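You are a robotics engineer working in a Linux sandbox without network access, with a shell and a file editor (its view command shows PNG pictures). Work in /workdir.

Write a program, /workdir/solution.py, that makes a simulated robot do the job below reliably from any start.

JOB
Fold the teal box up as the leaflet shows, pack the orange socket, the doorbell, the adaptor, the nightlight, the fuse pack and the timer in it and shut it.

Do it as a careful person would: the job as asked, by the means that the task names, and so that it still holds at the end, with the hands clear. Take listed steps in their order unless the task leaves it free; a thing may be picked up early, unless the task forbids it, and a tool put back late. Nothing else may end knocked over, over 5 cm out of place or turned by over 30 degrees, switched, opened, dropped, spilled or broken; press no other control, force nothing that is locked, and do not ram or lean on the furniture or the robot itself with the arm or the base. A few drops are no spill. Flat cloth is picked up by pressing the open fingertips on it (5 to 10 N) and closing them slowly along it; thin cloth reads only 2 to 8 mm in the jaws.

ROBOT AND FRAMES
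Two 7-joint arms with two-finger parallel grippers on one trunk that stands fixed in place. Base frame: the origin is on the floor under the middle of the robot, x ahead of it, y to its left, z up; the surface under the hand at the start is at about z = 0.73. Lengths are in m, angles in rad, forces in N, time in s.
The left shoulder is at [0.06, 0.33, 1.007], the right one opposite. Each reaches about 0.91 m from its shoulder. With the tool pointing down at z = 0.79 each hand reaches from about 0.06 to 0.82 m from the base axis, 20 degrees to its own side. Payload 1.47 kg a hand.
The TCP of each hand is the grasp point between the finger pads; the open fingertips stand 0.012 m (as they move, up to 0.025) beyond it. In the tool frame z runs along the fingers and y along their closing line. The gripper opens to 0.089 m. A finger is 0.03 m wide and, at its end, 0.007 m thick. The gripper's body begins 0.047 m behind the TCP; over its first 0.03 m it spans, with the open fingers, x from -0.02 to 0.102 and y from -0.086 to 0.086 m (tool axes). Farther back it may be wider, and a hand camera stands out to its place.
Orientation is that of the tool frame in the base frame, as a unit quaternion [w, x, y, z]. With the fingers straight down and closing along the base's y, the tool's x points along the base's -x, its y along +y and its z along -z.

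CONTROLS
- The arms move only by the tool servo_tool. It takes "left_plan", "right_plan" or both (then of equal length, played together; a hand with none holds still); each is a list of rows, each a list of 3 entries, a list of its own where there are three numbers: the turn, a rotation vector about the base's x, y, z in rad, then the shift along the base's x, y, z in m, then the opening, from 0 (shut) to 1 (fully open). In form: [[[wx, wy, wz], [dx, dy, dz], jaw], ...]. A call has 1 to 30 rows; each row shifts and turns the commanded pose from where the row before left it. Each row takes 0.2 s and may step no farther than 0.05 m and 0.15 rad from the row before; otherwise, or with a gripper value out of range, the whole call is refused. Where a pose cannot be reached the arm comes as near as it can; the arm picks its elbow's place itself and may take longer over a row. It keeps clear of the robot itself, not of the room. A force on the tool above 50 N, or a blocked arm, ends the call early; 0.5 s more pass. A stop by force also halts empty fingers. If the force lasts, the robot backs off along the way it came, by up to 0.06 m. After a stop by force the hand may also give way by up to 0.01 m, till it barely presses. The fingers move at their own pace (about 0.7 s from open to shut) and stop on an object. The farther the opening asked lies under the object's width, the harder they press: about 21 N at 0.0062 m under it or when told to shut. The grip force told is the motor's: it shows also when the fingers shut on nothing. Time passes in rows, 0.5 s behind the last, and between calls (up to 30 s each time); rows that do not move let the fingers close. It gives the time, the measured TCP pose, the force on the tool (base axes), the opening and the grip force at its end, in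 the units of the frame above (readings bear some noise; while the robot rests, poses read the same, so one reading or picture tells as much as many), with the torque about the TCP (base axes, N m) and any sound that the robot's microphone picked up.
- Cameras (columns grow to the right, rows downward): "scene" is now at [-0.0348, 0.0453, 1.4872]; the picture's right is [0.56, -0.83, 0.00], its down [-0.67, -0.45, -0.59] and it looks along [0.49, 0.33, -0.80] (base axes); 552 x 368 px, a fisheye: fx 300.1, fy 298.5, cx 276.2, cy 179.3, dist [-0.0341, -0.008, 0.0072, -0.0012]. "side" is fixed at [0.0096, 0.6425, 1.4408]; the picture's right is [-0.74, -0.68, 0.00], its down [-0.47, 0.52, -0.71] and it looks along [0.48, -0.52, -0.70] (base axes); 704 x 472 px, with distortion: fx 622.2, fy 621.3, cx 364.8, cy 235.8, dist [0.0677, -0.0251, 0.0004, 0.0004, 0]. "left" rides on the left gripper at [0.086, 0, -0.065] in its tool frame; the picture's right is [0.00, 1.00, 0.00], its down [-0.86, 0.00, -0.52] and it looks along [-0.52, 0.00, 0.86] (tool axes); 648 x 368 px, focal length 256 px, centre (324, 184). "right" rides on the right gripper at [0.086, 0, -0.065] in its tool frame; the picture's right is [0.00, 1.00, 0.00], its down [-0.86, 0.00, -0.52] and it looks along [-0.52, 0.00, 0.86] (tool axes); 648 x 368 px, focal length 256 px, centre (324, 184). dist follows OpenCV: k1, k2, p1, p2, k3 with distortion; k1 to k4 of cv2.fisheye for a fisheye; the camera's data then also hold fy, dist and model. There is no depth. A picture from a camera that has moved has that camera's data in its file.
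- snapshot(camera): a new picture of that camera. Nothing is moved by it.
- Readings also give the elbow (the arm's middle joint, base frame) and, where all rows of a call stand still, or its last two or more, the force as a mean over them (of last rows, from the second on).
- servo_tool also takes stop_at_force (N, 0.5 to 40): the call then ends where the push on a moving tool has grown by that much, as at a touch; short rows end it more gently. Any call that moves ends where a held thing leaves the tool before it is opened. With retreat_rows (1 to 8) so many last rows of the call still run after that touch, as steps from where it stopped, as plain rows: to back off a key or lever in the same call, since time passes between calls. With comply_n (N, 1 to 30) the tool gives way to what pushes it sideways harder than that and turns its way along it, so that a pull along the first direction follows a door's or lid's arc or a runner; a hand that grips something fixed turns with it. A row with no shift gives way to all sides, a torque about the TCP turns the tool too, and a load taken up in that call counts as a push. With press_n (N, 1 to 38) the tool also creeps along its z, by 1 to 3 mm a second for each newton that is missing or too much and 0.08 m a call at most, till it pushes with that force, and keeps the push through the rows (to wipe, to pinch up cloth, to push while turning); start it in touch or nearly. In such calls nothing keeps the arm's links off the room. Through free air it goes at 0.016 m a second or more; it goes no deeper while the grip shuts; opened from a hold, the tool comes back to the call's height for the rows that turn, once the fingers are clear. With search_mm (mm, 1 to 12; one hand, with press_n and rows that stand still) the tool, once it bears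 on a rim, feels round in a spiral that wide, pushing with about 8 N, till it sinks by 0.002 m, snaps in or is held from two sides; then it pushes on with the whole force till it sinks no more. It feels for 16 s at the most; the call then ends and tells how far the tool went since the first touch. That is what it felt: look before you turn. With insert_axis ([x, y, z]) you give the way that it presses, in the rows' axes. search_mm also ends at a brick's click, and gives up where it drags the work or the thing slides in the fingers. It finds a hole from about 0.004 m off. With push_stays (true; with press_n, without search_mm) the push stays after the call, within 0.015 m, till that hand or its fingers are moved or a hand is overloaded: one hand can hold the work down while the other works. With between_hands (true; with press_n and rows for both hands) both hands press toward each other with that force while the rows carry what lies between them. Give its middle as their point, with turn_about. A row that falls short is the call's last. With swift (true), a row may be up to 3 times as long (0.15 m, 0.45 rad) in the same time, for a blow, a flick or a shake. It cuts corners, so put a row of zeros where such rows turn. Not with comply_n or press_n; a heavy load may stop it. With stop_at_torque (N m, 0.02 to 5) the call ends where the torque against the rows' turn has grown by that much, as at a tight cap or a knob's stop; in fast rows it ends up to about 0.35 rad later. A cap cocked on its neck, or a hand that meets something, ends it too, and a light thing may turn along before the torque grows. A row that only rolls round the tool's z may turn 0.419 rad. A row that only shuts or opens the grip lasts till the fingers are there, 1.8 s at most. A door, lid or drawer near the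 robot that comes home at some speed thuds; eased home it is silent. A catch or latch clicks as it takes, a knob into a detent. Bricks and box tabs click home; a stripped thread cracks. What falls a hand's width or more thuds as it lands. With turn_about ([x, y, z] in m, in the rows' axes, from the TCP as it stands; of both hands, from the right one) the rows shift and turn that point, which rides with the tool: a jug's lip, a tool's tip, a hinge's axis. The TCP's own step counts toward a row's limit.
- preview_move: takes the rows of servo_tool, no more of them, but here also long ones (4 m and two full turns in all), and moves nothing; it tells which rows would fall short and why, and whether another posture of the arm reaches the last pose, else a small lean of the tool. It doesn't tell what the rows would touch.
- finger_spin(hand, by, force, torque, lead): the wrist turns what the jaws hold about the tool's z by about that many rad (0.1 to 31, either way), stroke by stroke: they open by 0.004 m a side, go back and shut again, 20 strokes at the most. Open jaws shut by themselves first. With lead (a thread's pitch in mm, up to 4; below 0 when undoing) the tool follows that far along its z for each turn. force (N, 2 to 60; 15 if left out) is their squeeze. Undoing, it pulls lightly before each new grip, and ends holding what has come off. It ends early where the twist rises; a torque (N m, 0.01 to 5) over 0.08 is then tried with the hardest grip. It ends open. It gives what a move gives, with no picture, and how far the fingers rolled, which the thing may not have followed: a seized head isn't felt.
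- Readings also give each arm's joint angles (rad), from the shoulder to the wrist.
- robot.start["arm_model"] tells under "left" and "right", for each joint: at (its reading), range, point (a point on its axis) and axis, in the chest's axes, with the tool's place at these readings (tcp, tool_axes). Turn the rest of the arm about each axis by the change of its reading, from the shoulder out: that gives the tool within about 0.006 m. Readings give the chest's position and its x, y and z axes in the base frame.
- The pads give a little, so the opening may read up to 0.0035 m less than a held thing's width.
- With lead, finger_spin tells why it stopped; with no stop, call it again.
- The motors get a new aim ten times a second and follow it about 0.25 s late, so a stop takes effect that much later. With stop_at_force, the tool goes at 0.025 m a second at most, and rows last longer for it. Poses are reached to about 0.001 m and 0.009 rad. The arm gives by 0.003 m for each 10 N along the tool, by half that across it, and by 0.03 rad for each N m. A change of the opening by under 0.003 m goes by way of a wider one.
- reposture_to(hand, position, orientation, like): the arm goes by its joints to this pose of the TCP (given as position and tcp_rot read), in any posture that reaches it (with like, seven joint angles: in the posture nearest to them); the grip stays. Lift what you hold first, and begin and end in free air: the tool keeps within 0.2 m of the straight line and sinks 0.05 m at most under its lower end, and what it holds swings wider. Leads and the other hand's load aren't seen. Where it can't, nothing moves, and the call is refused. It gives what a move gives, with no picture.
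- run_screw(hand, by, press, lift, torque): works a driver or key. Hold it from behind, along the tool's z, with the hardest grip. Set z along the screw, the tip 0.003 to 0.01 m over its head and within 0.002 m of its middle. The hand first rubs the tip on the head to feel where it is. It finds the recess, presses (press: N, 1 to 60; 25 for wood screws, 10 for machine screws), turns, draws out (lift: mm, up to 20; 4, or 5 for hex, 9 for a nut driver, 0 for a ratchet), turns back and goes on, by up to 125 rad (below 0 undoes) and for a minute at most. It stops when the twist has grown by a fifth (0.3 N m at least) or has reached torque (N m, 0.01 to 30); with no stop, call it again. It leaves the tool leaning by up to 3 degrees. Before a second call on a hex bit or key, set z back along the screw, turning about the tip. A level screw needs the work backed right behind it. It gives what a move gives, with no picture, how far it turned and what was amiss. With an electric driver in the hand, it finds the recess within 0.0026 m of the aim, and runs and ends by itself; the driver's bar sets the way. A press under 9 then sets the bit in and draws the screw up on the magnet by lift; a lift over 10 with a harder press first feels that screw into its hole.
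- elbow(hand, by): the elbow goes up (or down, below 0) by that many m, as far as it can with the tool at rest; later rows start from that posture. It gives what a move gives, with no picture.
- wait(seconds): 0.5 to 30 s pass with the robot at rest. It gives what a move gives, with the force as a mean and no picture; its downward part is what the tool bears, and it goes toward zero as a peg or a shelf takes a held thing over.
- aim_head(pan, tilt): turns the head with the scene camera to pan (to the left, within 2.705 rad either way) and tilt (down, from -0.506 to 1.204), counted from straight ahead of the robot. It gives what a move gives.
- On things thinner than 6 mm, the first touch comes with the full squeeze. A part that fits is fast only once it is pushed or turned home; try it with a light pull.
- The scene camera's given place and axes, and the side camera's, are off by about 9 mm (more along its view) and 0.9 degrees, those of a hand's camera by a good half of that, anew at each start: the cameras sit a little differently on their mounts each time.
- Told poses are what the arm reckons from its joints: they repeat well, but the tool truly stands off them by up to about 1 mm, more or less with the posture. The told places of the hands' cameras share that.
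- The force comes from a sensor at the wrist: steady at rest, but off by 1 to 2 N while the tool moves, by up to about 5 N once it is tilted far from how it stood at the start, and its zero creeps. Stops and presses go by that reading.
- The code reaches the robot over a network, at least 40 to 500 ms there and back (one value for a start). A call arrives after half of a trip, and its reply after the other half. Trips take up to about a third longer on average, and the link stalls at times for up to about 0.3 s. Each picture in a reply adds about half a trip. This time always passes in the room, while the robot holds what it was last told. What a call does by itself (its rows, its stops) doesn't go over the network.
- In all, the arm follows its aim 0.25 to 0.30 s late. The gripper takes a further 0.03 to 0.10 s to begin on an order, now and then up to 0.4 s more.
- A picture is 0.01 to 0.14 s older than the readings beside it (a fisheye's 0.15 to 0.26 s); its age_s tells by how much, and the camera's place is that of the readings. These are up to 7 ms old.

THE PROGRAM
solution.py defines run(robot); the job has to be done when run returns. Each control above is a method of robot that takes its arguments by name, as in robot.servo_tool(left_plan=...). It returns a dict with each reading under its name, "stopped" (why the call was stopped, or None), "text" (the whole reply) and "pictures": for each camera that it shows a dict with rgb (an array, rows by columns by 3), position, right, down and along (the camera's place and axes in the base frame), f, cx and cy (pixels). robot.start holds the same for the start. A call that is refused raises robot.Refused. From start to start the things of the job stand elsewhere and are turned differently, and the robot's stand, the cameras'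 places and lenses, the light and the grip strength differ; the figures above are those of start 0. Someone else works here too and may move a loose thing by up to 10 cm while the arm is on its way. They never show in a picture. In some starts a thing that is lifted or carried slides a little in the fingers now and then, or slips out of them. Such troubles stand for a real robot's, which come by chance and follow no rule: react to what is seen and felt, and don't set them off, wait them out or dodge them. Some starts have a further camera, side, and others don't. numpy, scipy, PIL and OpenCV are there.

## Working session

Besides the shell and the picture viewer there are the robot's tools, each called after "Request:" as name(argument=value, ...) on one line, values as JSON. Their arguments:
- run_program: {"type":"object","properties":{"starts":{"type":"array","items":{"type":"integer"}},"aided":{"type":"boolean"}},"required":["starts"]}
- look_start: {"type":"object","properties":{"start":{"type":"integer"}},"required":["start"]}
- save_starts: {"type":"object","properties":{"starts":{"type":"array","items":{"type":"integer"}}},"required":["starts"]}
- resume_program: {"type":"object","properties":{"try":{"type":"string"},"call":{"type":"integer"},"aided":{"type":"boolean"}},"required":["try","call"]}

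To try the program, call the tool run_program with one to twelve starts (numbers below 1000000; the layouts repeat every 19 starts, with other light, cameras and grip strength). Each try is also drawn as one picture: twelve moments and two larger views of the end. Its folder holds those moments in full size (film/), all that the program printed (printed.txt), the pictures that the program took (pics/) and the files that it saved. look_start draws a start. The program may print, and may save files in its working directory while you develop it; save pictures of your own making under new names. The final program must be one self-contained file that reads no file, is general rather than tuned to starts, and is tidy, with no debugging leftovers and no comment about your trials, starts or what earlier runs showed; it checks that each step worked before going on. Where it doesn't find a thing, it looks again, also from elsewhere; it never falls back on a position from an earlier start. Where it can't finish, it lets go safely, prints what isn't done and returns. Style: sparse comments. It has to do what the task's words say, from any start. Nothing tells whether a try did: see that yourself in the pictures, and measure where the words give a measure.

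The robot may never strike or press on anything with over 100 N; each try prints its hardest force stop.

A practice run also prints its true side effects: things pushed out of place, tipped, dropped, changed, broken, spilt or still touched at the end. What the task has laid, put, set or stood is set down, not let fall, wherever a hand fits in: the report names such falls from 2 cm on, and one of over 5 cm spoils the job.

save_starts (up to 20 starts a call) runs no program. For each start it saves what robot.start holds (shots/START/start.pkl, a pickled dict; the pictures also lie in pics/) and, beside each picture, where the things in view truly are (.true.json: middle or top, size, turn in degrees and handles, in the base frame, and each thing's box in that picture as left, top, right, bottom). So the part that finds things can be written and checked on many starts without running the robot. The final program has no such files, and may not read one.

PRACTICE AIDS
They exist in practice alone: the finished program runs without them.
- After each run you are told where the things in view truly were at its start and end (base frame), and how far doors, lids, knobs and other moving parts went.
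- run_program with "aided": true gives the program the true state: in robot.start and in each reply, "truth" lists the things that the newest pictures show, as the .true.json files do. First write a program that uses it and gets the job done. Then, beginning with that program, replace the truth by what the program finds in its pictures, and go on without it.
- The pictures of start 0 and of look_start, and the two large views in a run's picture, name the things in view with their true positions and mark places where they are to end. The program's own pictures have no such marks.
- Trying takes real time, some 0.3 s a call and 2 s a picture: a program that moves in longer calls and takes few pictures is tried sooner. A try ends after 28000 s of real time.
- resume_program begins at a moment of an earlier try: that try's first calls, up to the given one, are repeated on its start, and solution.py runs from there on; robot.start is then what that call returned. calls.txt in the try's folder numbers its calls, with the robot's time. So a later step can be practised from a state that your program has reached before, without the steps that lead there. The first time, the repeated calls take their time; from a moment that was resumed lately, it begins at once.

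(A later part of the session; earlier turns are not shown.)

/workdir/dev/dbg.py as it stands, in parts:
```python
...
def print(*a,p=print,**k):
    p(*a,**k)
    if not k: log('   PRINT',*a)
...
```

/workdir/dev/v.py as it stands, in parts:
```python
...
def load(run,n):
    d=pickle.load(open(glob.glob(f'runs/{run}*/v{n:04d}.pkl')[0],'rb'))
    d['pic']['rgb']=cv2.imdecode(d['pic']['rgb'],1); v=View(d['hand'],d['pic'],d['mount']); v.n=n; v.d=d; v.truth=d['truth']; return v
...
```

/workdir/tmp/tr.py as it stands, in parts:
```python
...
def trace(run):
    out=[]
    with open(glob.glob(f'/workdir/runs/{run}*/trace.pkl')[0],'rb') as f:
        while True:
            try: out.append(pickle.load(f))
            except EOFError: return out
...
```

```bash
cd /workdir && ls runs/058_start78 | head -8; sed 's/ J\[[^]]*\]//g' runs/058_start78/log.txt | awk '/^== 8/,0' | cut -c1-230 | head -70
```

```text
calls.txt
film
film.png
log.txt
m0137.pkl
m0158.pkl
m0168.pkl
m0177.pkl
== 8 fold the back ear on the near side in call 197 t 358
[198 361] fold_ear:1357 |l [-93.2  51.8 120.5] e[-0.2 -0.2 -0.2] F[ 0.4 -0.3  0. ] g40.0 |r [-125.8 -117.5  120.8] e[ 0.2 -0.4 -0.2] F[-1.1  0.6  0.6] g0.0
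[199 363] fold_ear:1358 |l [-91.5  42.1  45.4] e[-0.   0.1 -0.3] F[ 0.1 -0.5  0. ] g40.0 |r [-126.6 -116.8   49.9] e[-0.6  0.3  0.2] F[-1.1  0.3  0.6] g0.0
[200 365] fold_ear:1360 |l [-91.8  41.9  46.2] e[-0.3 -0.4 -0. ] F[ 0.1 -0.1  0.1] g2.9
[201 370] fold_ear:1361 |r [-68.6 -58.6  50.4] e[0.1 0.2 0.7] F[-0.2 -0.8  1. ] g0.0
[203 388] fold_ear:1364 |r [ -60.3 -127.4  121.1] e[-0.3 -0.3  0.1] F[-1.2  0.3  0.7] g0.0
[204 391] fold_ear:1365 |l [-91.9  52.4 120.7] e[-0.4  0.4  0. ] F[ 0.2 -0.4  0. ] g40.0
[205 393] look_down:1262 |l [ -0.  132.4 114.1] e[-0.   0.  -0.4] F[ 0.1 -0.4  0. ] g88.4 |r [  -0.1 -131.8  114.9] e[-0.1  0.6  0.4] F[-1.4  0.4  1.1] g88.7
   fit 207 [505.    2.5] -0.9 sup((277), 302) 1s  err [-0.   0.5] 0.1 rbe=95/97
== 9 fold and lock the front wall call 207 t 393
[210 403] roll_front:1396 |l [  0.4 205.6  84. ] e[ 0.4 -1.1  1. ] F[ 0.2 -0.5  0.2] g0.0 |r [ 91.6 -42.3 141.5] e[-1.4 -1.4 -0.6] F[-0.8  0.5  0.7] g39.7
[211 405] roll_front:1398 |l [ -0.  207.2  23.5] e[-0.   0.5 -0.5] F[ 0.  -0.4  0.3] g0.0 |r [ 91.9 -31.2  46.2] e[ 0.4 -0.3 -0.9] F[-0.8  0.6  0.6] g39.7
[212 407] roll_front:1399 |r [ 91.8 -31.2  47.5] e[ 0.3 -0.  -0.2] F[-0.6  0.5  0.6] g2.9
[213 408] roll_front:1401 |r [ 88.4 -31.6  82. ] e[-0.1 -0.4 -0.7] F[-0.9  0.4  0.1] g3.2
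[214 410] roll_front:1402 |l [  0.5 186.4  25.1] e[0.5 0.3 0.4] F[-0.1  0.2  1.4] g0.0
[215 412] roll_front:1403 |l [  0.5 161.4  71.5] e[ 0.5  0.4 -0.4] F[ 0.1 -0.4  0.1] g0.0 |r [105.1 -31.5  69. ] e[13.6 -0.3 21.3] F[ 8.   0.4 22.4] g3.5
[216 415] roll_front:1405 |l [  0.8  73.5 103.7] e[ 0.8  0.2 -0.2] F[ 0.  -0.6  0.2] g0.0
[217 417] roll_front:1406 |l [ 0.4 38.  80.1] e[ 0.4  0.3 -0.1] F[ 0.1 -0.6  0.3] g0.0
[218 419] roll_front:1407 |l [ 0.3 66.  78.7] e[ 0.3  0.2 -0.3] F[ 0.1 -0.6  0.2] g56.3
[219 421] roll_front:1408 |l [ 0.9 67.2 66.3] e[ 0.9  0.2 -0.3] F[-0.1 -0.4  0.4] g56.3
[220 422] roll_front:1409 |l [ 0.8 61.2 55.8] e[ 0.8  0.2 -0.3] F[ 0.  -0.6  0.3] g38.0
[221 424] roll_front:1410 |l [ 0.7 65.2 31.3] e[ 0.7  0.2 -0.2] F[ 0.1 -0.5  0.3] g31.9
[222 426] roll_front:1411 |l [ 0.5 65.3 32.2] e[ 0.5 -0.2 -0.8] F[ 0.1 -0.4  0.3] g0.0
[223 427] roll_front:1413 |l [ 0.5 66.9 33.5] e[ 0.5  0.4 -0.5] F[-0.1 -0.4  0.3] g0.0
[224 428] roll_front:1413 |l [ 0.3 68.2 34.6] e[ 0.3  0.7 -0.4] F[ 0.  -0.5  0.1] g0.0
[225 430] roll_front:1413 |l [ 0.3 68.9 35.5] e[ 0.3  0.4 -0.5] F[ 0.  -0.5  0.3] g0.0
[226 431] roll_front:1413 |l [ 1.2 70.  36.6] e[ 1.2  0.5 -0.3] F[ 0.  -0.5  0.2] g0.0
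   PRINT Trouble while trying to fold and lock the front wall: the inner wall does not close against the front wall
[227 433] let_go:926 |r [ 91.6 -31.4  47.4] e[ 0.1 -0.2 -0.3] F[-1.5  0.6  1.4] g8.1
[228 434] let_go:927 |r [ 91.8 -48.2  89.4] e[ 0.3 -0.2 -0. ] F[-0.7  0.5  0.5] g8.1
[229 436] let_go:928 |r [ 91.5 -47.9 179.1] e[-0.   0.1 -0.9] F[-0.8  0.4  0.5] g8.1
[230 438] let_go:926 |l [ 1.1 70.1 36.5] e[ 1.1  0.6 -0.4] F[ 0.  -0.4  0.3] g8.1
[231 440] let_go:927 |l [ 0.7 70.1 81.8] e[ 0.7  0.6 -0.1] F[ 0.1 -0.4  0.3] g8.1
[232 441] let_go:928 |l [  0.3  69.9 179.8] e[ 0.3  0.4 -0.2] F[-0.2 -0.5  0.2] g8.1
[234 446] front_locked:1438 |l [  0.5  99.7 141.1] e[ 0.5 -0.3 -0.9] F[ 0.1 -0.3  0.3] g88.7 |r [   0.3 -130.2  140.9] e[ 0.3 -0.2 -1.1] F[0.1 0.5 0.1] g88.4
   fit 236 [465.7  -2. ] -0.2 sup((288), 462) 6s  err [ 0.7 -0. ] -0.2 fw=-0/0
   NOT DONE
[238 457] roll_front:1396 |l [  0.2 206.4  83.3] e[ 0.2 -0.3  0.3] F[ 0.1 -0.4  0.2] g0.0 |r [ 92.6 -41.6 142.6] e[-0.4 -0.6  0.5] F[-0.9  0.4  0.5] g39.7
[239 459] roll_front:1398 |l [ -0.6 207.3  24.2] e[-0.6  0.6  0.2] F[-0.1 -0.4  0.2] g0.0 |r [ 91.5 -30.1  47.4] e[0.  0.9 0.3] F[-0.9  0.7  1.5] g39.7
[240 461] roll_front:1399 |r [ 91.3 -30.7  48.2] e[-0.2  0.5  0.5] F[-0.9  0.4  0.4] g0.0
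[241 462] roll_front:1401 |r [ 88.1 -30.3  82.6] e[-0.4  0.9 -0.1] F[-0.9  0.2  0.4] g0.0
[242 463] roll_front:1402 |l [ -0.4 186.5  24.8] e[-0.4  0.4  0.1] F[-0.   0.1  0.9] g0.0
[243 466] roll_front:1403 |l [ -0.1 161.1  71.5] e[-0.1  0.1 -0.4] F[-0.1 -0.3  0.1] g0.0 |r [ 91.3 -30.7  48.1] e[-0.2  0.5  0.4] F[-0.7  0.3  0.4] g0.0
[244 469] roll_front:1405 |l [  0.2  73.9 103.5] e[ 0.2  0.6 -0.4] F[ 0.1 -0.4  0.2] g0.0
[245 471] roll_front:1406 |l [ 0.1 37.6 80. ] e[ 0.1 -0.1 -0.2] F[ 0.  -0.4  0.3] g0.0
[246 473] roll_front:1407 |l [-0.1 65.9 78.8] e[-0.1  0.1 -0.2] F[ 0.2 -0.4  0. ] g56.3
[247 474] roll_front:1408 |l [ 0.  67.  65.8] e[ 0.   0.  -0.8] F[-0.1 -0.4  0.2] g56.3
[248 476] roll_front:1409 |l [-0.1 60.9 55.7] e[-0.1 -0.1 -0.4] F[ 0.  -0.6  0.2] g38.0
[249 477] roll_front:1410 |l [ 0.1 65.2 30.4] e[ 0.1  0.2 -1.1] F[ 0.  -0.4  0.4] g31.6
[250 479] roll_front:1411 |l [ 0.2 65.  32.6] e[ 0.2 -0.5 -0.4] F[ 0.1 -0.5  0.3] g0.0
[251 481] roll_front:1413 |l [ 0.2 66.3 33.7] e[ 0.2 -0.2 -0.3] F[ 0.  -0.3  0.2] g0.0
[252 482] roll_front:1413 |l [-0.  67.4 34.6] e[-0.  -0.1 -0.4] F[ 0.2 -0.3  0.3] g0.0
[253 484] roll_front:1413 |l [-0.1 68.3 35.6] e[-0.1 -0.2 -0.4] F[ 0.  -0.3  0.2] g0.0
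[254 485] roll_front:1413 |l [-0.1 69.1 36.7] e[-0.1 -0.4 -0.2] F[ 0.2 -0.3  0.2] g0.0
   PRINT Trouble while trying to fold and lock the front wall: the inner wall does not close against the front wall
[255 486] let_go:926 |r [ 91.3 -30.7  48.1] e[-0.2  0.5  0.4] F[-0.8  0.4  0.5] g8.1
[256 488] let_go:927 |r [ 91.2 -48.2  89.4] e[-0.3 -0.1 -0. ] F[-0.8  0.5  0.1] g8.1
[257 490] let_go:928 |r [ 91.  -47.8 179.8] e[-0.5  0.3 -0.2] F[-0.9  0.4  0.4] g8.1
[258 491] let_go:926 |l [-0.1 69.1 36.7] e[-0.1 -0.4 -0.2] F[ 0.  -0.4  0.2] g8.1
[259 493] let_go:927 |l [ 0.5 69.6 81.6] e[ 0.5  0.1 -0.3] F[ 0.1 -0.3  0.3] g8.1
[260 495] let_go:928 |l [ -0.1  69.5 179.3] e[-0.1  0.  -0.7] F[ 0.2 -0.4  0.4] g8.1
[262 500] front_locked:1438 |l [ -0.3  99.8 141.4] e[-0.3 -0.2 -0.6] F[ 0.  -0.6  0.4] g88.7 |r [   0.1 -129.4  141.5] e[ 0.1  0.6 -0.5] F[ 0.2  0.6 -0.1] g88.7
   fit 264 [465.9  -2.9] -0.2 sup((324), 447) 1s  err [0.9 0.1] -0.2 fw=-0/0
   NOT DONE
[267 507] roll_front:1396 |l [  0.5 206.5  83.2] e[ 0.5 -0.3  0.2] F[ 0.1 -0.3  0.2] g0.0 |r [ 92.7 -41.3 142.2] e[-0.3 -0.4  0.1] F[-0.7  0.4  0.3] g39.7 || left hand out of reach, approached as far as the arm can: row 1
[268 509] roll_front:1398 |l [ -0.2 206.5  23.8] e[-0.2 -0.3 -0.2] F[ 0.  -0.3  0.3] g0.0 |r [ 91.6 -30.9  47.1] e[ 0.1  0.  -0. ] F[-1.   0.9  1.7] g39.7
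[269 511] roll_front:1399 |r [ 91.6 -30.9  47.1] e[ 0.1  0.2 -0.6] F[-0.9  0.4  0.4] g0.0
[270 512] roll_front:1401 |r [ 88.8 -30.4  82.8] e[0.3 0.7 0.1] F[-0.8  0.3  0.4] g0.0
[271 514] roll_front:1402 |l [  0.5 186.   24.8] e[ 0.5 -0.2  0.1] F[ 0.8 -0.2  1.9] g0.0
[272 516] roll_front:1403 |l [ -0.2 161.   71.6] e[-0.2 -0.1 -0.3] F[ 0.1 -0.2  0.2] g0.0 |r [ 91.5 -30.4  47.8] e[-0.   0.7  0.1] F[-1.   0.1  0.3] g0.0
```

View /workdir/runs/058_start78/film.png

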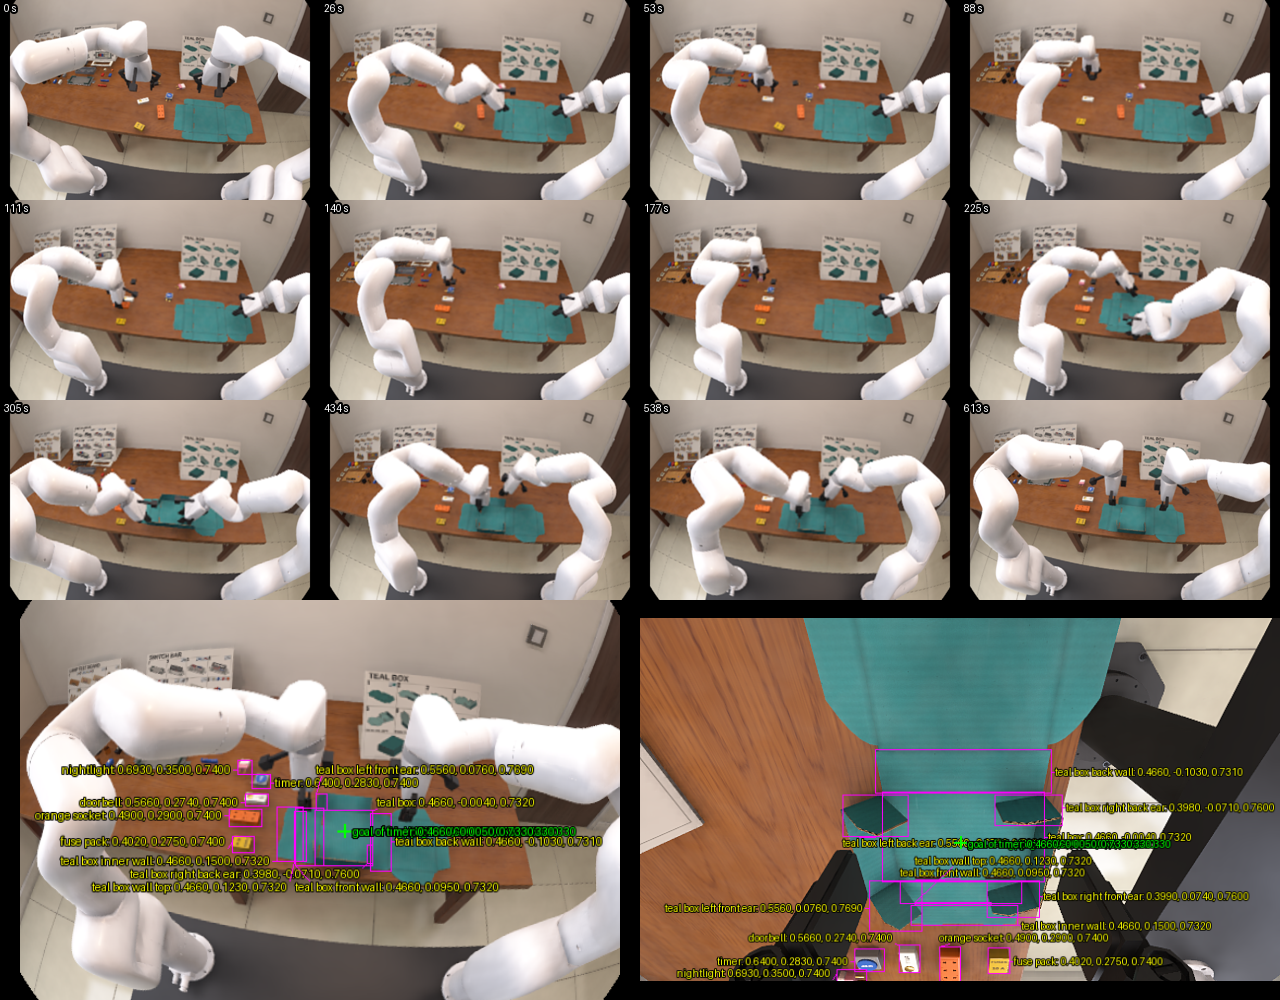

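```bash
cd /workdir && grep -E '^\[21[0-6] ' runs/058_start78/log.txt | cut -c1-330; grep -E 'fit|==|table' runs/058_start78/log.txt | cut -c1-200 | head -32; python3 dev/v.py 058_start78:206,207,235,236
```

```text
[210 403] roll_front:1396 |l [  0.4 205.6  84. ] e[ 0.4 -1.1  1. ] F[ 0.2 -0.5  0.2] g0.0 J[ -1  14   6 130  44  43 -31] |r [ 91.6 -42.3 141.5] e[-1.4 -1.4 -0.6] F[-0.8  0.5  0.7] g39.7 J[ 29  27  -8 101  33  48  93]
[211 405] roll_front:1398 |l [ -0.  207.2  23.5] e[-0.   0.5 -0.5] F[ 0.  -0.4  0.3] g0.0 J[  1  23   5 129  51  37 -39] |r [ 91.9 -31.2  46.2] e[ 0.4 -0.3 -0.9] F[-0.8  0.6  0.6] g39.7 J[ 28  37  -4 101  38  38  87]
[212 407] roll_front:1399 |r [ 91.8 -31.2  47.5] e[ 0.3 -0.  -0.2] F[-0.6  0.5  0.6] g2.9 J[ 28  37  -4 101  38  38  87]
[213 408] roll_front:1401 |r [ 88.4 -31.6  82. ] e[-0.1 -0.4 -0.7] F[-0.9  0.4  0.1] g3.2 J[ 29  33  -5 102  36  41  89]
[214 410] roll_front:1402 |l [  0.5 186.4  25.1] e[0.5 0.3 0.4] F[-0.1  0.2  1.4] g0.0 J[  3  23   6 129  52  36 -37]
[215 412] roll_front:1403 |l [  0.5 161.4  71.5] e[ 0.5  0.4 -0.4] F[ 0.1 -0.4  0.1] g0.0 J[  5  17   6 129  48  39 -29] |r [105.1 -31.5  69. ] e[13.6 -0.3 21.3] F[ 8.   0.4 22.4] g3.5 J[ 28  36  -5 100  37  39  87]
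[216 415] roll_front:1405 |l [  0.8  73.5 103.7] e[ 0.8  0.2 -0.2] F[ 0.  -0.6  0.2] g0.0 J[ 25  16   2 122  13  39  16]
== 0 look over the table call 0 t 0
   table 0.345 [-71.6 790.6] [792.4 -25.  730. ] {'left': array([ 2.1, -0.4,  2.6,  0.5, -0.3,  0.1]), 'right': array([ 1.1,  1.4, -3.7, -0.1, -0.5,  0.3])} [ 482.8 -193.4  730. ] -1.063530568002639
== 1 clear a space call 18 t 26
== 2 slide the blank there call 126 t 185
   fit 137 [504.6   2.1] -0.2 sup((273), 356) 0s  err [0.6 2.1] -0.2 
== 3 lift the side walls call 137 t 207
   fit 158 [502.4   2. ] 0.1 sup((257), 276) 1s  err [0.4 2. ] 0.1 ls=19/19 rs=20/20
== 4 fold the side walls up call 158 t 232
   fit 168 [502.3   2.4] 0.1 sup((180), 202) 2s  err [0.3 1.4] 0.1 ls=80/80 rs=82/82
== 5 fold the front ear on the far side in call 168 t 282
   fit 177 [503.    2.3] -0.2 sup((205), 235) 1s  err [0.  1.3] -0.2 lfe=75/75
== 6 fold the front ear on the near side in call 177 t 302
   fit 187 [504.1   2. ] -0.4 sup((219), 257) 2s  err [0.1 2. ] -0.4 rfe=77/76
== 7 fold the back ear on the far side in call 187 t 322
   fit 197 [504.4   2.4] -0.8 sup((251), 284) 2s  err [0.4 1.4] -0.8 lbe=95/96
== 8 fold the back ear on the near side in call 197 t 358
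   fit 207 [505.    2.5] -0.9 sup((277), 302) 1s  err [-0.   0.5] 0.1 rbe=95/97
== 9 fold and lock the front wall call 207 t 393
   fit 236 [465.7  -2. ] -0.2 sup((288), 462) 6s  err [ 0.7 -0. ] -0.2 fw=-0/0
   fit 264 [465.9  -2.9] -0.2 sup((324), 447) 1s  err [0.9 0.1] -0.2 fw=-0/0
   fit 294 [465.9  -3.7] -0.2 sup((316), 445) 1s  err [-0.1 -0.7] -0.2 fw=-0/0
   fit 325 [466.5  -4. ] -0.3 sup((317), 451) 1s  err [ 0.5 -0. ] -0.3 fw=-0/0
== FAILED Failed('four attempts to fold and lock the front wall have failed')
```

```bash
cd /workdir && for d in runs/05[0-8]*; do echo -n "$d "; sed 's/ J\[[^]]*\]//g' $d/log.txt | grep -E 'roll_front' | sed -n '4p;5p;6p' | sed -E 's/.*roll_front:[0-9]+ //' | awk '{printf "%s ", $0} END {print ""}' | sed -E 's/\|[lr] \[[^]]*\]//g; s/ +/ /g' | cut -c1-210; done | grep 'e\[' | tail -50
```

```text
runs/055_start58  e[-0.1 0.2 -0.3] F[ 0.1 0.5 -0.4] g2.6 e[-0.2 2.8 -0.6] F[-1.4 4.5 0. ] g0.0 e[-0.2 0.6 0.3] F[0.2 2. 0. ] g0.0 e[-0.5 -0.2 -0.9] F[-0.9 -1.9 0.4] g3.3 
runs/055_start68  e[-0.9 0.2 -0.8] F[ 0. -0.8 -0.1] g2.8 e[ 0.3 1.9 -0.9] F[-1.3 4.6 -1. ] g0.0 e[ 0.2 0. -1.2] F[-0.4 3.1 -1.4] g0.0 e[ 0.8 -0.8 2.2] F[ 1.3 -2.9 4.4] g3.6 
runs/056_start58  e[-1. -0.5 -0.6] F[-0. 0.5 -0.5] g2.6 e[ 0.4 2.4 -0.5] F[-1.6 4.8 -0.3] g0.0 e[ 0.8 -0.1 0.4] F[ 0.5 1.4 -0.5] g0.0 e[-0.8 -0.8 -0.2] F[-1.1 -1.4 0.5] g3.3 
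runs/056_start60  e[-0.1 -0.7 0.2] F[-0.5 0.8 -2.1] g2.7 e[ 0.2 2. -0.9] F[-1.6 4.7 0.7] g0.0 e[-0.2 0.2 -0.9] F[-0.8 3.6 -0.9] g0.0 e[ 1.5 -1.7 2.2] F[-0.3 -2. 2.2] g3.5 
runs/056_start68  e[-0.3 0.5 0.2] F[ 0.2 -0.4 0.2] g2.8 e[ 0.8 2.3 -0.9] F[-1.1 4.8 -0.9] g0.0 e[-0. 1. -0.6] F[-0.5 3. -1.6] g0.0 e[ 0.6 -0.9 2. ] F[ 0.6 -3.4 4.2] g3.6 
runs/056_start73  e[-0.6 0.2 -0. ] F[-0.8 0.6 -0.6] g2.7 e[-0.4 2.4 -1.3] F[-2.5 5.8 -0.6] g0.0 e[ 0.5 0.2 -0.2] F[ 0.4 1.4 -0.8] g0.0 e[-0.5 0.1 -0. ] F[-1.8 -1.2 0.6] g3.1 
runs/058_start76  e[-0.3 -0.2 0.2] F[-0.2 -0.2 -1.1] g2.9 e[-0.8 2. -0.6] F[-2.2 6. 2.5] g0.0 e[ 0.3 0.2 -1.1] F[-0.3 0.9 -2.1] g0.0 e[1.3 0.4 1.9] F[-0.5 -2.8 3.5] g3.6 
runs/058_start78  e[-0.1 -0.4 -0.7] F[-0.9 0.4 0.1] g3.2 e[0.5 0.3 0.4] F[-0.1 0.2 1.4] g0.0 e[ 0.5 0.4 -0.4] F[ 0.1 -0.4 0.1] g0.0 e[13.6 -0.3 21.3] F[ 8. 0.4 22.4] g3.5 
runs/058_start80  e[-0.3 1. 0.3] F[-0.6 -1.6 -1.6] g2.9 e[-0.6 1.6 -0.3] F[-1.1 3.9 0.2] g0.0 e[-0.6 1.1 -1.1] F[-0.7 2.5 -0.8] g0.0 e[ 1.5 -1.4 2.7] F[-0.3 -5.3 2.1] g3.6 
runs/058_start81  e[-0.4 -0.5 -0.6] F[ 0.1 -0.2 0.1] g2.7 e[-0.3 2.4 -0.8] F[ 0.1 3.3 -0.4] g0.0 e[-0.5 1.3 -1.3] F[ 0.5 2.4 -1.9] g0.0 e[ 0.9 -1.5 1.9] F[ 0.4 -3.1 4.1] g3.6 
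runs/058_start83  e[-0.9 0.5 -0.5] F[-0. -0.4 -0.6] g2.9 e[-0.7 2.1 -0.9] F[-2.7 5.6 -2.3] g0.0 e[-0.2 0.8 -0.8] F[-1.3 3.7 -2.6] g0.0 e[ 0.7 -1.7 1.9] F[ 0.2 -2.4 3.4] g3.6 
runs/058_start84  e[-0.3 -0.4 -0.5] F[ 0.1 0. -0.8] g2.9 e[-0. 2.4 0. ] F[-1. 5.7 -0.2] g0.0 e[ 0. -0.4 0.7] F[1. 2.4 0.1] g0.0 e[-0.4 -0.4 0.5] F[-1. -2.7 0.2] g3.2 
runs/058_start85  e[ 0.1 -0.3 0.1] F[-0.3 -0.3 -0.4] g2.7 e[-0.8 3.1 -1.3] F[ 0.1 6.3 -0.1] g0.0 e[-0.9 1.5 -1.1] F[ 0.7 3.7 -1.5] g0.0 e[ 1.1 -1.3 2.6] F[-0.5 -2.8 3.5] g3.5 
runs/058_start86  e[0. 0.9 0.5] F[-0.5 -0.2 0. ] g2.9 e[ 0.1 3.2 -0.3] F[-0.9 3.9 0.2] g0.0 e[0.2 1.1 0.3] F[0.5 2.3 0.4] g0.0 e[-0. -0.4 0.5] F[-0.9 -2.6 0.7] g3.2 
runs/058_start89  e[-0.3 0.8 0.3] F[-1. 0.2 -1. ] g2.9 e[-0.3 2. -0.5] F[-1.9 6.1 -0.8] g0.0 e[ 0.5 -0.3 0.3] F[ 0.7 1.7 -0.8] g0.0 e[-0.6 0.8 -0. ] F[-1.9 -1.7 0. ] g3.2 
runs/058_start91  e[-0.1 -0.1 -0.6] F[ 0. -0.1 -0.5] g2.7 e[-1. 1.8 -0.9] F[-1. 5. 0.2] g0.0 e[-0.3 0.3 -0.4] F[ 1.2 2.1 -0.5] g0.0 e[ 1.2 -0.7 1.1] F[ 0.2 -2.3 0.7] g3.5 
runs/058_start93  e[ 0.3 -0.3 -0.2] F[-0.2 -0.3 -0.4] g2.7 e[-0.4 1.6 -0.1] F[-2.1 4.3 0. ] g0.0 e[ 0.1 1.3 -0.1] F[-1.2 3.2 -1.2] g0.0 e[ 0.9 -1.2 2.2] F[ 1. -3.2 3.3] g3.6 
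```

View /workdir/tmp/a.png

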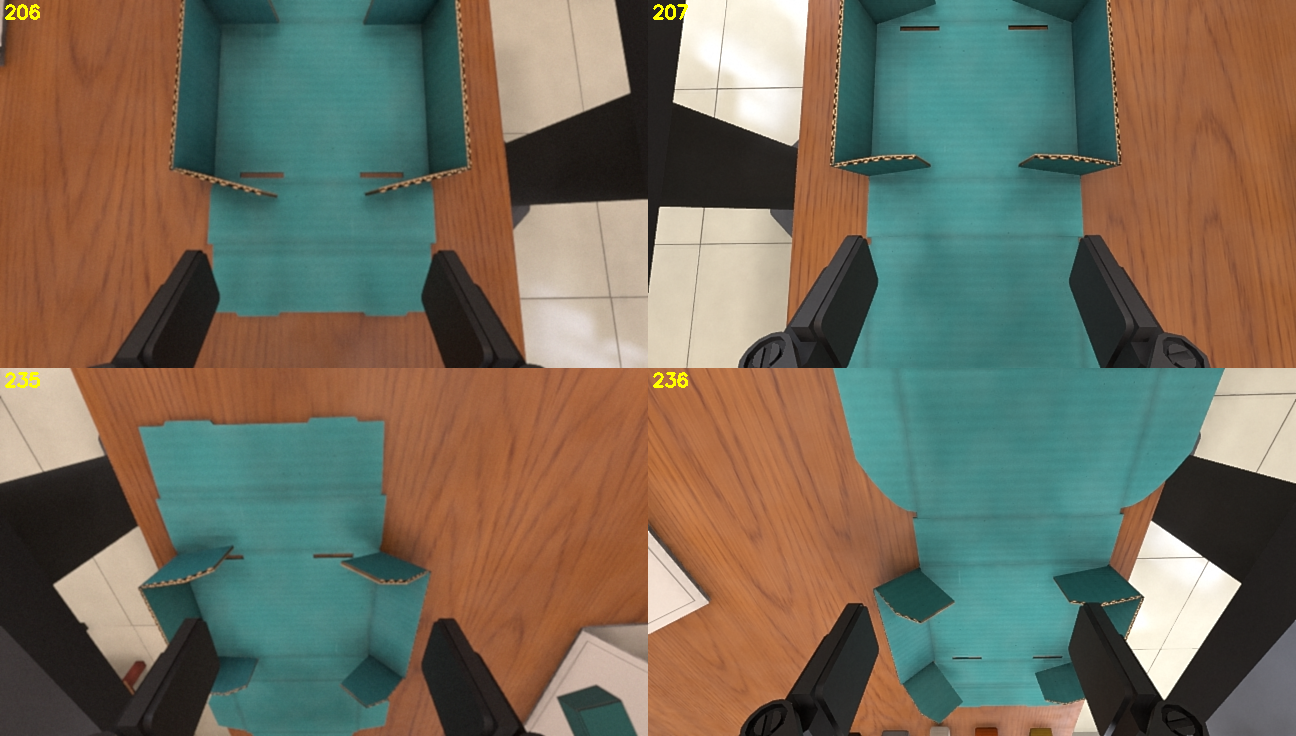

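```bash
cd /workdir && cat tmp/tr.py; python3 - <<'E'
import pickle
f=open('runs/058_start78/trace.pkl','rb')
while True:
    try: n,k,kw,r=pickle.load(f)
    except EOFError: break
    if n in (212,213,214,215,216): print(n,k,{a:len(b) for a,b in kw.items()},r['text'][:900].replace('\n',' / '),'\n')
E
sed -n 210,218p runs/058_start78/calls.txt | cut -c1-200; ls runs/058_start78/film; tail -20 runs/058_start78/printed.txt
```

```text
import pickle,sys,glob,re,numpy as np
def trace(run):
    out=[]
    with open(glob.glob(f'/workdir/runs/{run}*/trace.pkl')[0],'rb') as f:
        while True:
            try: out.append(pickle.load(f))
            except EOFError: return out
def tags(run):
    return {int(m[1]):m[2] for m in re.finditer(r'^\[(\d+) \d+\] (\S+)',open(glob.glob(f'/workdir/runs/{run}*/log.txt')[0]).read(),re.M)}
if __name__=='__main__':
    run,h=sys.argv[1:3]; T=tags(run); last=None; thr=float(sys.argv[3]) if len(sys.argv)>3 else 25
    for n,k,kw,r in trace(run):
        q=np.degrees(r[h+'_joint angles']); short=h+' hand out' in r['text']
        if last is None or abs(q-last).max()>thr or short:
            print(n,T.get(n,''),' '.join(f'{a:.0f}' for a in q),'SHORT '+re.search(r'\(row.*',r['text'])[0][:70] if short else ''); last=q
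212 servo_tool {'right_plan': 4} time_s: 407.0 / left_position: [0.5084, 0.2097, 0.7535] / left_tcp_rot: [0.26, 0.966, -0.008, -0.003] / left_ft_force: [0.0, -0.4, 0.1] / left_mean force: [-0.03, -0.45, 0.14] / left_torque: [0.04, 0.0, 0.01] / left_finger_gap: 0.0 / left_gripper_force: 21.2 / left_joint angles: [0.016, 0.403, 0.084, 2.246, 0.887, 0.654, -0.686] / left_elbow: [0.223, 0.3231, 1.2562] / right_position: [0.5963, -0.0302, 0.7775] / right_tcp_rot: [0.136, -0.687, 0.701, 0.135] / right_ft_force: [-0.6, 0.5, 0.6] / right_mean force: [-0.71, 0.52, 0.61] / right_torque: [-0.11, -0.09, -0.02] / right_finger_gap: 0.0029 / right_gripper_force: 25.3 / right_joint angles: [0.49, 0.648, -0.073, 1.758, 0.658, 0.67, 1.517] / right_elbow: [0.2539, -0.2298, 1.2089] / right joints allow a turn about the tool's z of: [1.745, -5.585] / chest position: [0.0001, -0.0, 1.007] / chest axes: [[1.0, 0.0, 0.0], [0.0, 1.0, 0.0], [0.0, 0.0, 1.0]] / head pan, tilt: [0.103, 0.894 

213 servo_tool {'right_plan': 4} time_s: 408.4 / left_position: [0.5084, 0.2097, 0.7535] / left_tcp_rot: [0.26, 0.966, -0.008, -0.003] / left_ft_force: [0.0, -0.4, 0.3] / left_torque: [0.05, -0.01, 0.0] / left_finger_gap: 0.0 / left_gripper_force: 22.0 / left_joint angles: [0.016, 0.403, 0.084, 2.246, 0.887, 0.654, -0.686] / left_elbow: [0.223, 0.3231, 1.2562] / right_position: [0.5929, -0.0305, 0.812] / right_tcp_rot: [0.136, -0.688, 0.701, 0.134] / right_ft_force: [-0.9, 0.4, 0.1] / right_torque: [-0.11, -0.09, -0.05] / right_finger_gap: 0.0032 / right_gripper_force: 25.0 / right_joint angles: [0.506, 0.572, -0.094, 1.775, 0.623, 0.724, 1.56] / right_elbow: [0.2399, -0.2359, 1.225] / right joints allow a turn about the tool's z of: [1.571, -5.585] / chest position: [0.0001, -0.0, 1.007] / chest axes: [[1.0,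 0.0, 0.0], [0.0, 1.0, 0.0], [0.0, 0.0, 1.0]] / head pan, tilt: [0.103, 0.894] 

214 servo_tool {'left_plan': 4} time_s: 409.8 / left_position: [0.5086, 0.1889, 0.7551] / left_tcp_rot: [0.26, 0.966, -0.008, -0.003] / left_ft_force: [-0.1, 0.2, 1.4] / left_torque: [0.04, -0.02, 0.01] / left_finger_gap: 0.0 / left_gripper_force: 21.3 / left_joint angles: [0.045, 0.403, 0.105, 2.244, 0.901, 0.632, -0.654] / left_elbow: [0.223, 0.317, 1.2561] / right_position: [0.5932, -0.0309, 0.8116] / right_tcp_rot: [0.135, -0.688, 0.701, 0.134] / right_ft_force: [-0.5, -0.2, -0.6] / right_torque: [-0.19, -0.1, -0.04] / right_finger_gap: 0.0032 / right_gripper_force: 25.2 / right_joint angles: [0.506, 0.572, -0.096, 1.773, 0.621, 0.724, 1.564] / right_elbow: [0.2399, -0.2359, 1.225] / left joints allow a turn about the tool's z of: [3.84, -3.84] / chest position: [0.0001, -0.0, 1.007] / chest axes: [[1.0, 0.0, 0.0], [0.0, 1.0, 0.0], [0.0, 0.0, 1.0]] / head pan, tilt: [0.103, 0.894] 

215 servo_tool {'left_plan': 9, 'right_plan': 9} time_s: 412.2 / left_position: [0.5082, 0.1639, 0.8015] / left_tcp_rot: [0.26, 0.966, -0.008, -0.003] / left_ft_force: [0.1, -0.4, 0.1] / left_torque: [0.04, 0.01, -0.01] / left_finger_gap: 0.0 / left_gripper_force: 21.7 / left_joint angles: [0.089, 0.29, 0.105, 2.253, 0.833, 0.686, -0.51] / left_elbow: [0.1929, 0.313, 1.2732] / right_position: [0.6096, -0.0307, 0.799] / right_tcp_rot: [0.152, -0.687, 0.699, 0.125] / right_ft_force: [8.0, 0.3, 22.4] / right_torque: [-0.21, -0.24, -0.03] / right_finger_gap: 0.0035 / right_gripper_force: 25.1 / right_joint angles: [0.489, 0.623, -0.082, 1.742, 0.648, 0.674, 1.524] / right_elbow: [0.25, -0.233, 1.2149] / left joints allow a turn about the tool's z of: [2.618, -3.665] / right joints allow a turn about the tool's z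 of: [1.745, -5.585] / chest position: [-0.0001, -0.0, 1.007] / chest axes: [[1.0, 0.0, 0.0002], [0.0, 1.0, 0.0], [-0.0002, 0.0, 1.0]] / head pan, tilt: [0.103, 0.894] 

216 servo_tool {'left_plan': 12} time_s: 415.2 / left_position: [0.507, 0.076, 0.8337] / left_tcp_rot: [0.087, 0.996, -0.007, 0.0] / left_ft_force: [0.0, -0.6, 0.2] / left_torque: [0.07, 0.0, 0.0] / left_finger_gap: 0.0 / left_gripper_force: 22.0 / left_joint angles: [0.429, 0.281, 0.042, 2.121, 0.232, 0.674, 0.279] / left_elbow: [0.1789, 0.2732, 1.274] / right_position: [0.597, -0.0305, 0.7789] / right_tcp_rot: [0.137, -0.687, 0.701, 0.134] / right_ft_force: [-0.1, 0.8, 2.3] / right_torque: [-0.14, -0.15, -0.06] / right_finger_gap: 0.0 / right_gripper_force: 22.6 / right_joint angles: [0.489, 0.646, -0.072, 1.758, 0.656, 0.67, 1.517] / right_elbow: [0.2542, -0.2313, 1.21] / left joints allow a turn about the tool's z of: [4.189, -2.967] / chest position: [0.0001, -0.0, 1.007] / chest axes: [[1.0, 0.0, 0.0], [0.0, 1.0, 0.0], [0.0, 0.0, 1.0]] / head pan, tilt: [0.103, 0.894] 

210 403.2 s servo_tool
211 405.2 s servo_tool
212 407.0 s servo_tool
213 408.4 s servo_tool
214 409.8 s servo_tool
215 412.2 s servo_tool
216 415.2 s servo_tool
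217 417.0 s servo_tool
218 419.4 s servo_tool
00_0s.png
01_26s.png
02_53s.png
03_88s.png
04_111s.png
05_140s.png
06_177s.png
07_225s.png
08_305s.png
09_434s.png
10_538s.png
11_613s.png
Trouble while trying to fold and lock the front wall: the inner wall does not close against the front wall
Trouble while trying to fold and lock the front wall: the inner wall does not close against the front wall
Trouble while trying to fold and lock the front wall: the inner wall does not close against the front wall
Trouble while trying to fold and lock the front wall: the inner wall does not close against the front wall
```

```bash
cd /workdir && sed 's/ J\[[^]]*\]//g' runs/058_start76/log.txt | awk '/^== 15/,0' | cut -c1-250 | head -48; grep -E 'spot.*tray|FORCED' runs/058_start76/log.txt | cut -c1-170 | tail -16
```

```text
== 15 lower the lid call 538 t 1095
[539 1099] lower_lid:1603 |l [ 137.8 -209.7  120.6] e[-0.4  0.1 -0.5] F[-0.4 -0.2  0.1] g70.7 |r [-138.2 -209.5  120.2] e[-0.   0.2 -0.9] F[-0.7 -0.4  0.6] g70.7
[540 1103] lower_lid:1604 |l [  89.9 -200.   129.8] e[ 1.7 -0.3  0.1] F[ 3.6 -0.5  0.1] g51.1 |r [ -89.2 -199.7  130.2] e[-1.1  0.1  0.5] F[-4.4 -0.2  0.6] g51.7
[541 1108] lower_lid:1605 |l [ 98.3 -17.  140.2] e[0.1 0.2 0.4] F[ 3.8 -0.4  1.4] g31.1 |r [-99.4 -16.8 140.3] e[-1.2  0.4  0.5] F[-3.  -0.2  0.7] g30.8
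[542 1112] lower_lid:1606 |l [98.   2.5 92.7] e[ 0.2 -0.2 -0.1] F[1.4 0.2 0.2] g39.6 |r [-99.7   4.2  91.7] e[-1.8  1.5 -1.1] F[-0.8  1.   0.7] g41.2
[544 1136] lower_lid:1610 |l [123.5  -4.1 162.4] e[-0.3 -0.2 -0.4] F[-0.7  0.4 -0.2] g54.7 |r [-124.5   -4.5  162.2] e[-0.8 -0.5 -0.6] F[0.7 0.  0. ] g54.7
[546 1140] look_across:1574 |l [170.2  -0.2 191.2] e[ 0.2 -0.2 -0.8] F[ 0.1  0.3 -0.3] g88.7 |r [-170.3   -0.2  191.4] e[-0.3 -0.2 -0.6] F[0.4 0.1 0.3] g88.7 || right hand out of reach, approached as far as the arm can: row 1
   fit 548 [320.3   1.3] 90.4 sup((398), 431) 2s  err [0.3 0.7] 0.4 l=66/67 lf=88/61 lbe=100/90 rbe=99/90
== 16 tuck the flap in call 548 t 1140
[554 1156] tuck_flap:1641 |l [ 49.3 121.  210.8] e[ 1.3 -0.9  1.2] F[-0.8  0.3  0.6] g0.0 |r [ -0.4 -57.4 116.4] e[-0.4 -0.2  0.2] F[-1.4 -0.2  0.4] g88.7 || right hand out of reach, approached as far as the arm can: row 1
[556 1161] tuck_flap:1644 |r [  0.7 -53.   64.5] e[ 0.7 -0.   0. ] F[-1.3 -0.3  0.9] g82.8
[557 1167] tuck_flap:1645 |l [  6.9  79.2 100.5] e[-0.4  1.1  0.5] F[-1.   3.6  0.8] g0.0
[559 1170] tuck_flap:1646 |l [ 6.8 82.4 81.7] e[-0.5  1.1  0. ] F[-0.5  1.2  0.4] g0.0 |r [  0.6 -52.5  64.7] e[ 0.6 -2.1  3.1] F[-2.3 -3.4  8.3] g80.5
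[560 1173] tuck_flap:1648 |l [  6.6 106.9  89.8] e[-0.7  0.6  0.1] F[-0.7  0.3  0.1] g0.0
[561 1175] tuck_flap:1649 |l [ -0.9  46.2 115.1] e[-0.9 -1.8  6.8] F[ 5.5 -0.7 17.4] g0.0
[562 1177] tuck_flap:1650 |l [ -1.2  45.8 114.2] e[0. 0. 0.] F[2.1 0.2 4.8] g0.0 || stops so far: 1, the hardest at 54 N || stopped in row 5 (left hand): the force on the tool passed its limit at 54 N (the readings are from after the stop); the comma
   PRINT Trouble while trying to tuck the flap in: a move was stopped: stopped in row 5 (left hand): the force on the tool passed its limit at 54 N (the readings are from after the stop); the commanded pose is now the measured one
[563 1179] let_go:926 |r [  0.5 -53.8  63.9] e[ 0.5 -3.4  2.3] F[-1.  -0.2  0.6] g87.1 || stops so far: 1, the hardest at 54 N
[564 1181] let_go:927 |r [  0.4 -77.3 103.2] e[ 0.4 -3.9  2.8] F[-1.2 -0.1  0.4] g87.1 || stops so far: 1, the hardest at 54 N
[565 1182] let_go:928 |r [  0.2 -77.1 182.1] e[ 0.2 -3.7  2.1] F[-1.1 -0.2  0.4] g87.1 || stops so far: 1, the hardest at 54 N
[566 1184] let_go:926 |l [ -1.3  45.9 115.2] e[-0.1  0.1  1. ] F[-1.  -0.7  1.7] g7.9 || stops so far: 1, the hardest at 54 N
[567 1186] let_go:927 |l [ -1.7  45.6 158.8] e[-0.4 -0.1 -0.4] F[0.2 0.1 0.6] g7.9 || stops so far: 1, the hardest at 54 N
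[568 1188] let_go:928 |l [ -1.5  45.7 179.2] e[-0.2 -0.  -0.8] F[-0.1 -0.3 -0.4] g7.9 || stops so far: 1, the hardest at 54 N
[572 1200] look_across:1574 |l [170.3   0.2 190.9] e[ 0.3  0.2 -1.1] F[-0.2  0.   0. ] g88.7 |r [-169.7   -3.7  194.2] e[ 0.3 -3.7  2.2] F[0.1 0.1 0.2] g87.1 || stops so far: 1, the hardest at 54 N
   fit 574 [322.6   1.9] 90.2 sup((463), 507) 2s  err [-0.1  0.4] 0.2 l=78/78 lbe=100/89 rbe=99/89
   NOT DONE
[577 1213] tuck_flap:1641 |l [ 47.8 121.4 210.1] e[-0.1 -0.5  0.5] F[-0.7  0.3  0.5] g0.0 |r [  0.2 -57.2 116. ] e[ 0.2 -0.  -0.2] F[-1.4 -0.6  0.3] g87.1 || stops so far: 1, the hardest at 54 N
[579 1218] tuck_flap:1644 |r [ -0.  -53.1  64.4] e[-0.  -0.2 -0.1] F[-0.9 -1.1 -0.1] g82.4 || stops so far: 1, the hardest at 54 N
[580 1224] tuck_flap:1645 |l [  7.4  79.  100.3] e[0.1 0.9 0.3] F[-0.9  2.6  0.7] g0.0 || stops so far: 1, the hardest at 54 N
[581 1226] tuck_flap:1646 |l [ 7.1 83.2 82.4] e[-0.2  1.8  0.7] F[-0.8  4.1  3.6] g0.0 |r [ -0.1 -51.7  63.5] e[-0.1 -1.3  1.9] F[-3.5 -2.3  4.5] g80.5 || stops so far: 1, the hardest at 54 N
[582 1228] tuck_flap:1648 |l [  7.3 106.3  90.2] e[-0.  -0.1  0.5] F[-0.8  0.6  0.2] g0.0 || stops so far: 1, the hardest at 54 N
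[583 1230] tuck_flap:1649 |l [  0.3  47.7 114.1] e[ 0.3 -0.3  5.8] F[ 4.8  1.  12.9] g0.0 || stops so far: 1, the hardest at 54 N
[584 1232] tuck_flap:1650 |l [ -0.1  47.6 114.4] e[0. 0. 0.] F[ 2.4 -0.1  5.2] g0.0 || stops so far: 2, the hardest at 58 N || stopped in row 5 (left hand): the force on the tool passed its limit at 58 N (the readings are from after the stop); the co
   PRINT Trouble while trying to tuck the flap in: a move was stopped: stopped in row 5 (left hand): the force on the tool passed its limit at 58 N (the readings are from after the stop); the commanded pose is now the measured one
[585 1234] let_go:926 |r [  0.8 -51.3  62.9] e[ 0.8 -0.9  1.3] F[-0.8 -0.4  0.1] g88.0 || stops so far: 2, the hardest at 58 N
[586 1236] let_go:927 |r [ -0.2 -74.5 102.1] e[-0.2 -1.1  1.7] F[-1.2 -0.3  0.1] g88.0 || stops so far: 2, the hardest at 58 N
[587 1238] let_go:928 |r [ -0.1 -74.3 182.1] e[-0.1 -0.9  2.1] F[-1.1 -0.4  0.2] g88.0 || stops so far: 2, the hardest at 58 N
[588 1240] let_go:926 |l [ -0.2  47.7 115.2] e[-0.1  0.1  0.8] F[ 1.1 -0.2  2.4] g7.6 || stops so far: 2, the hardest at 58 N
[589 1242] let_go:927 |l [ -0.7  46.9 157.7] e[-0.1 -0.3 -1.7] F[-0.5 -0.1 -0.4] g7.9 || stops so far: 2, the hardest at 58 N
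[590 1243] let_go:928 |l [ -0.8  46.4 179.2] e[-0.2 -0.8 -0.8] F[0.  0.4 0. ] g7.9 || stops so far: 2, the hardest at 58 N
[594 1256] look_across:1574 |l [169.8  -1.  190.7] e[-0.2 -1.  -1.3] F[0.  0.2 0.1] g88.7 |r [-170.    -1.7  193.1] e[-0.  -1.7  1.1] F[ 0.3  0.1 -0.2] g88.0 || stops so far: 2, the hardest at 58 N
   fit 596 [322.9   1.8] 90.2 sup((464), 505) 2s  err [-0.2  0.1] 0.2 l=78/78 lbe=100/89 rbe=99/89
   NOT DONE
[599 1269] tuck_flap:1641 |l [ 48.9 121.9 209.8] e[0.9 0.  0.2] F[-1.2  0.9  1. ] g0.0 |r [ -0.2 -57.3 116.4] e[-0.2 -0.1  0.2] F[-1.3 -0.5  0.3] g88.0 || stops so far: 2, the hardest at 58 N
[601 1273] tuck_flap:1644 |r [ -0.4 -52.9  63.9] e[-0.4  0.1 -0.6] F[-1.2 -0.9  0.1] g82.1 || stops so far: 2, the hardest at 58 N
[602 1279] tuck_flap:1645 |l [  7.   78.3 101. ] e[-0.3  0.2  1. ] F[-0.8  3.1  0.9] g0.0 || stops so far: 2, the hardest at 58 N
[603 1282] tuck_flap:1646 |l [ 7.  82.2 83.1] e[-0.3  0.9  1.4] F[-1.1  3.7  3.5] g0.0 |r [ -0.1 -51.5  63.1] e[-0.1 -1.1  1.5] F[-1.9 -2.7  2.9] g82.4 || stops so far: 2, the hardest at 58 N
[604 1284] tuck_flap:1648 |l [  7.  106.1  90.2] e[-0.3 -0.2  0.5] F[-0.6  0.2  0.6] g0.0 || stops so far: 2, the hardest at 58 N
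   FORCED DROP 303
   spot nightlight True fallen v328 0s up [373.6  43.1] 90 tray[ 41.6 -50.6   3. ] err [0.1 1.4] -0 z13/13
   FORCED DROP 339
   spot orange socket True fallen v342 0s BLOT 74x46 MOVED 39 [321.8  62.8] 90 tray[61.1  1.3  0. ] err [-0.2  3.2] 0 z19/40
   spot orange socket True fallen v345 0s BLOT 108x46 MOVED 16 [324.8  78.8] 90 tray[77.1 -1.6  0. ] err [15.8  0.2] 0 z19/40
   spot orange socket True fallen v350 0s BLOT 106x46 [323.8  77.8] 90 tray[76.1 -0.6  0. ] err [14.8  1.2] 0 z19/40
   spot orange socket True fallen v352 0s BLOT 128x48 MOVED 12 [323.8  89.8] 90 tray[88.1 -0.6  0. ] err [26.8  1.2] 0 z19/40
   FORCED DROP 374
   spot orange socket True fallen v414 0s up [372.2 -34.1] 89 tray[-35.  -49.5   3. ] err [ 0.1 -0.8] -1 z13/13
   FORCED DROP 427
   spot doorbell True fallen v463 0s up [277.6  -2. ] 90 tray[-4.5 45.8  3. ] err [ 0.  -1.4] -0 z12/13
   spot fuse pack True [320.6  -1.8] -0 tray[-3.4  2.6  3. ] err [ 0.4 -0.2] -0
   spot adaptor True [316.9 -61.9] 89 tray[-63.4   5.5   3. ] err [0.1 1. ] 0
   spot timer True [311.4  59.3] -90 tray[57.4 10.8  3. ] err [ 0.7 -1.6] -0
```

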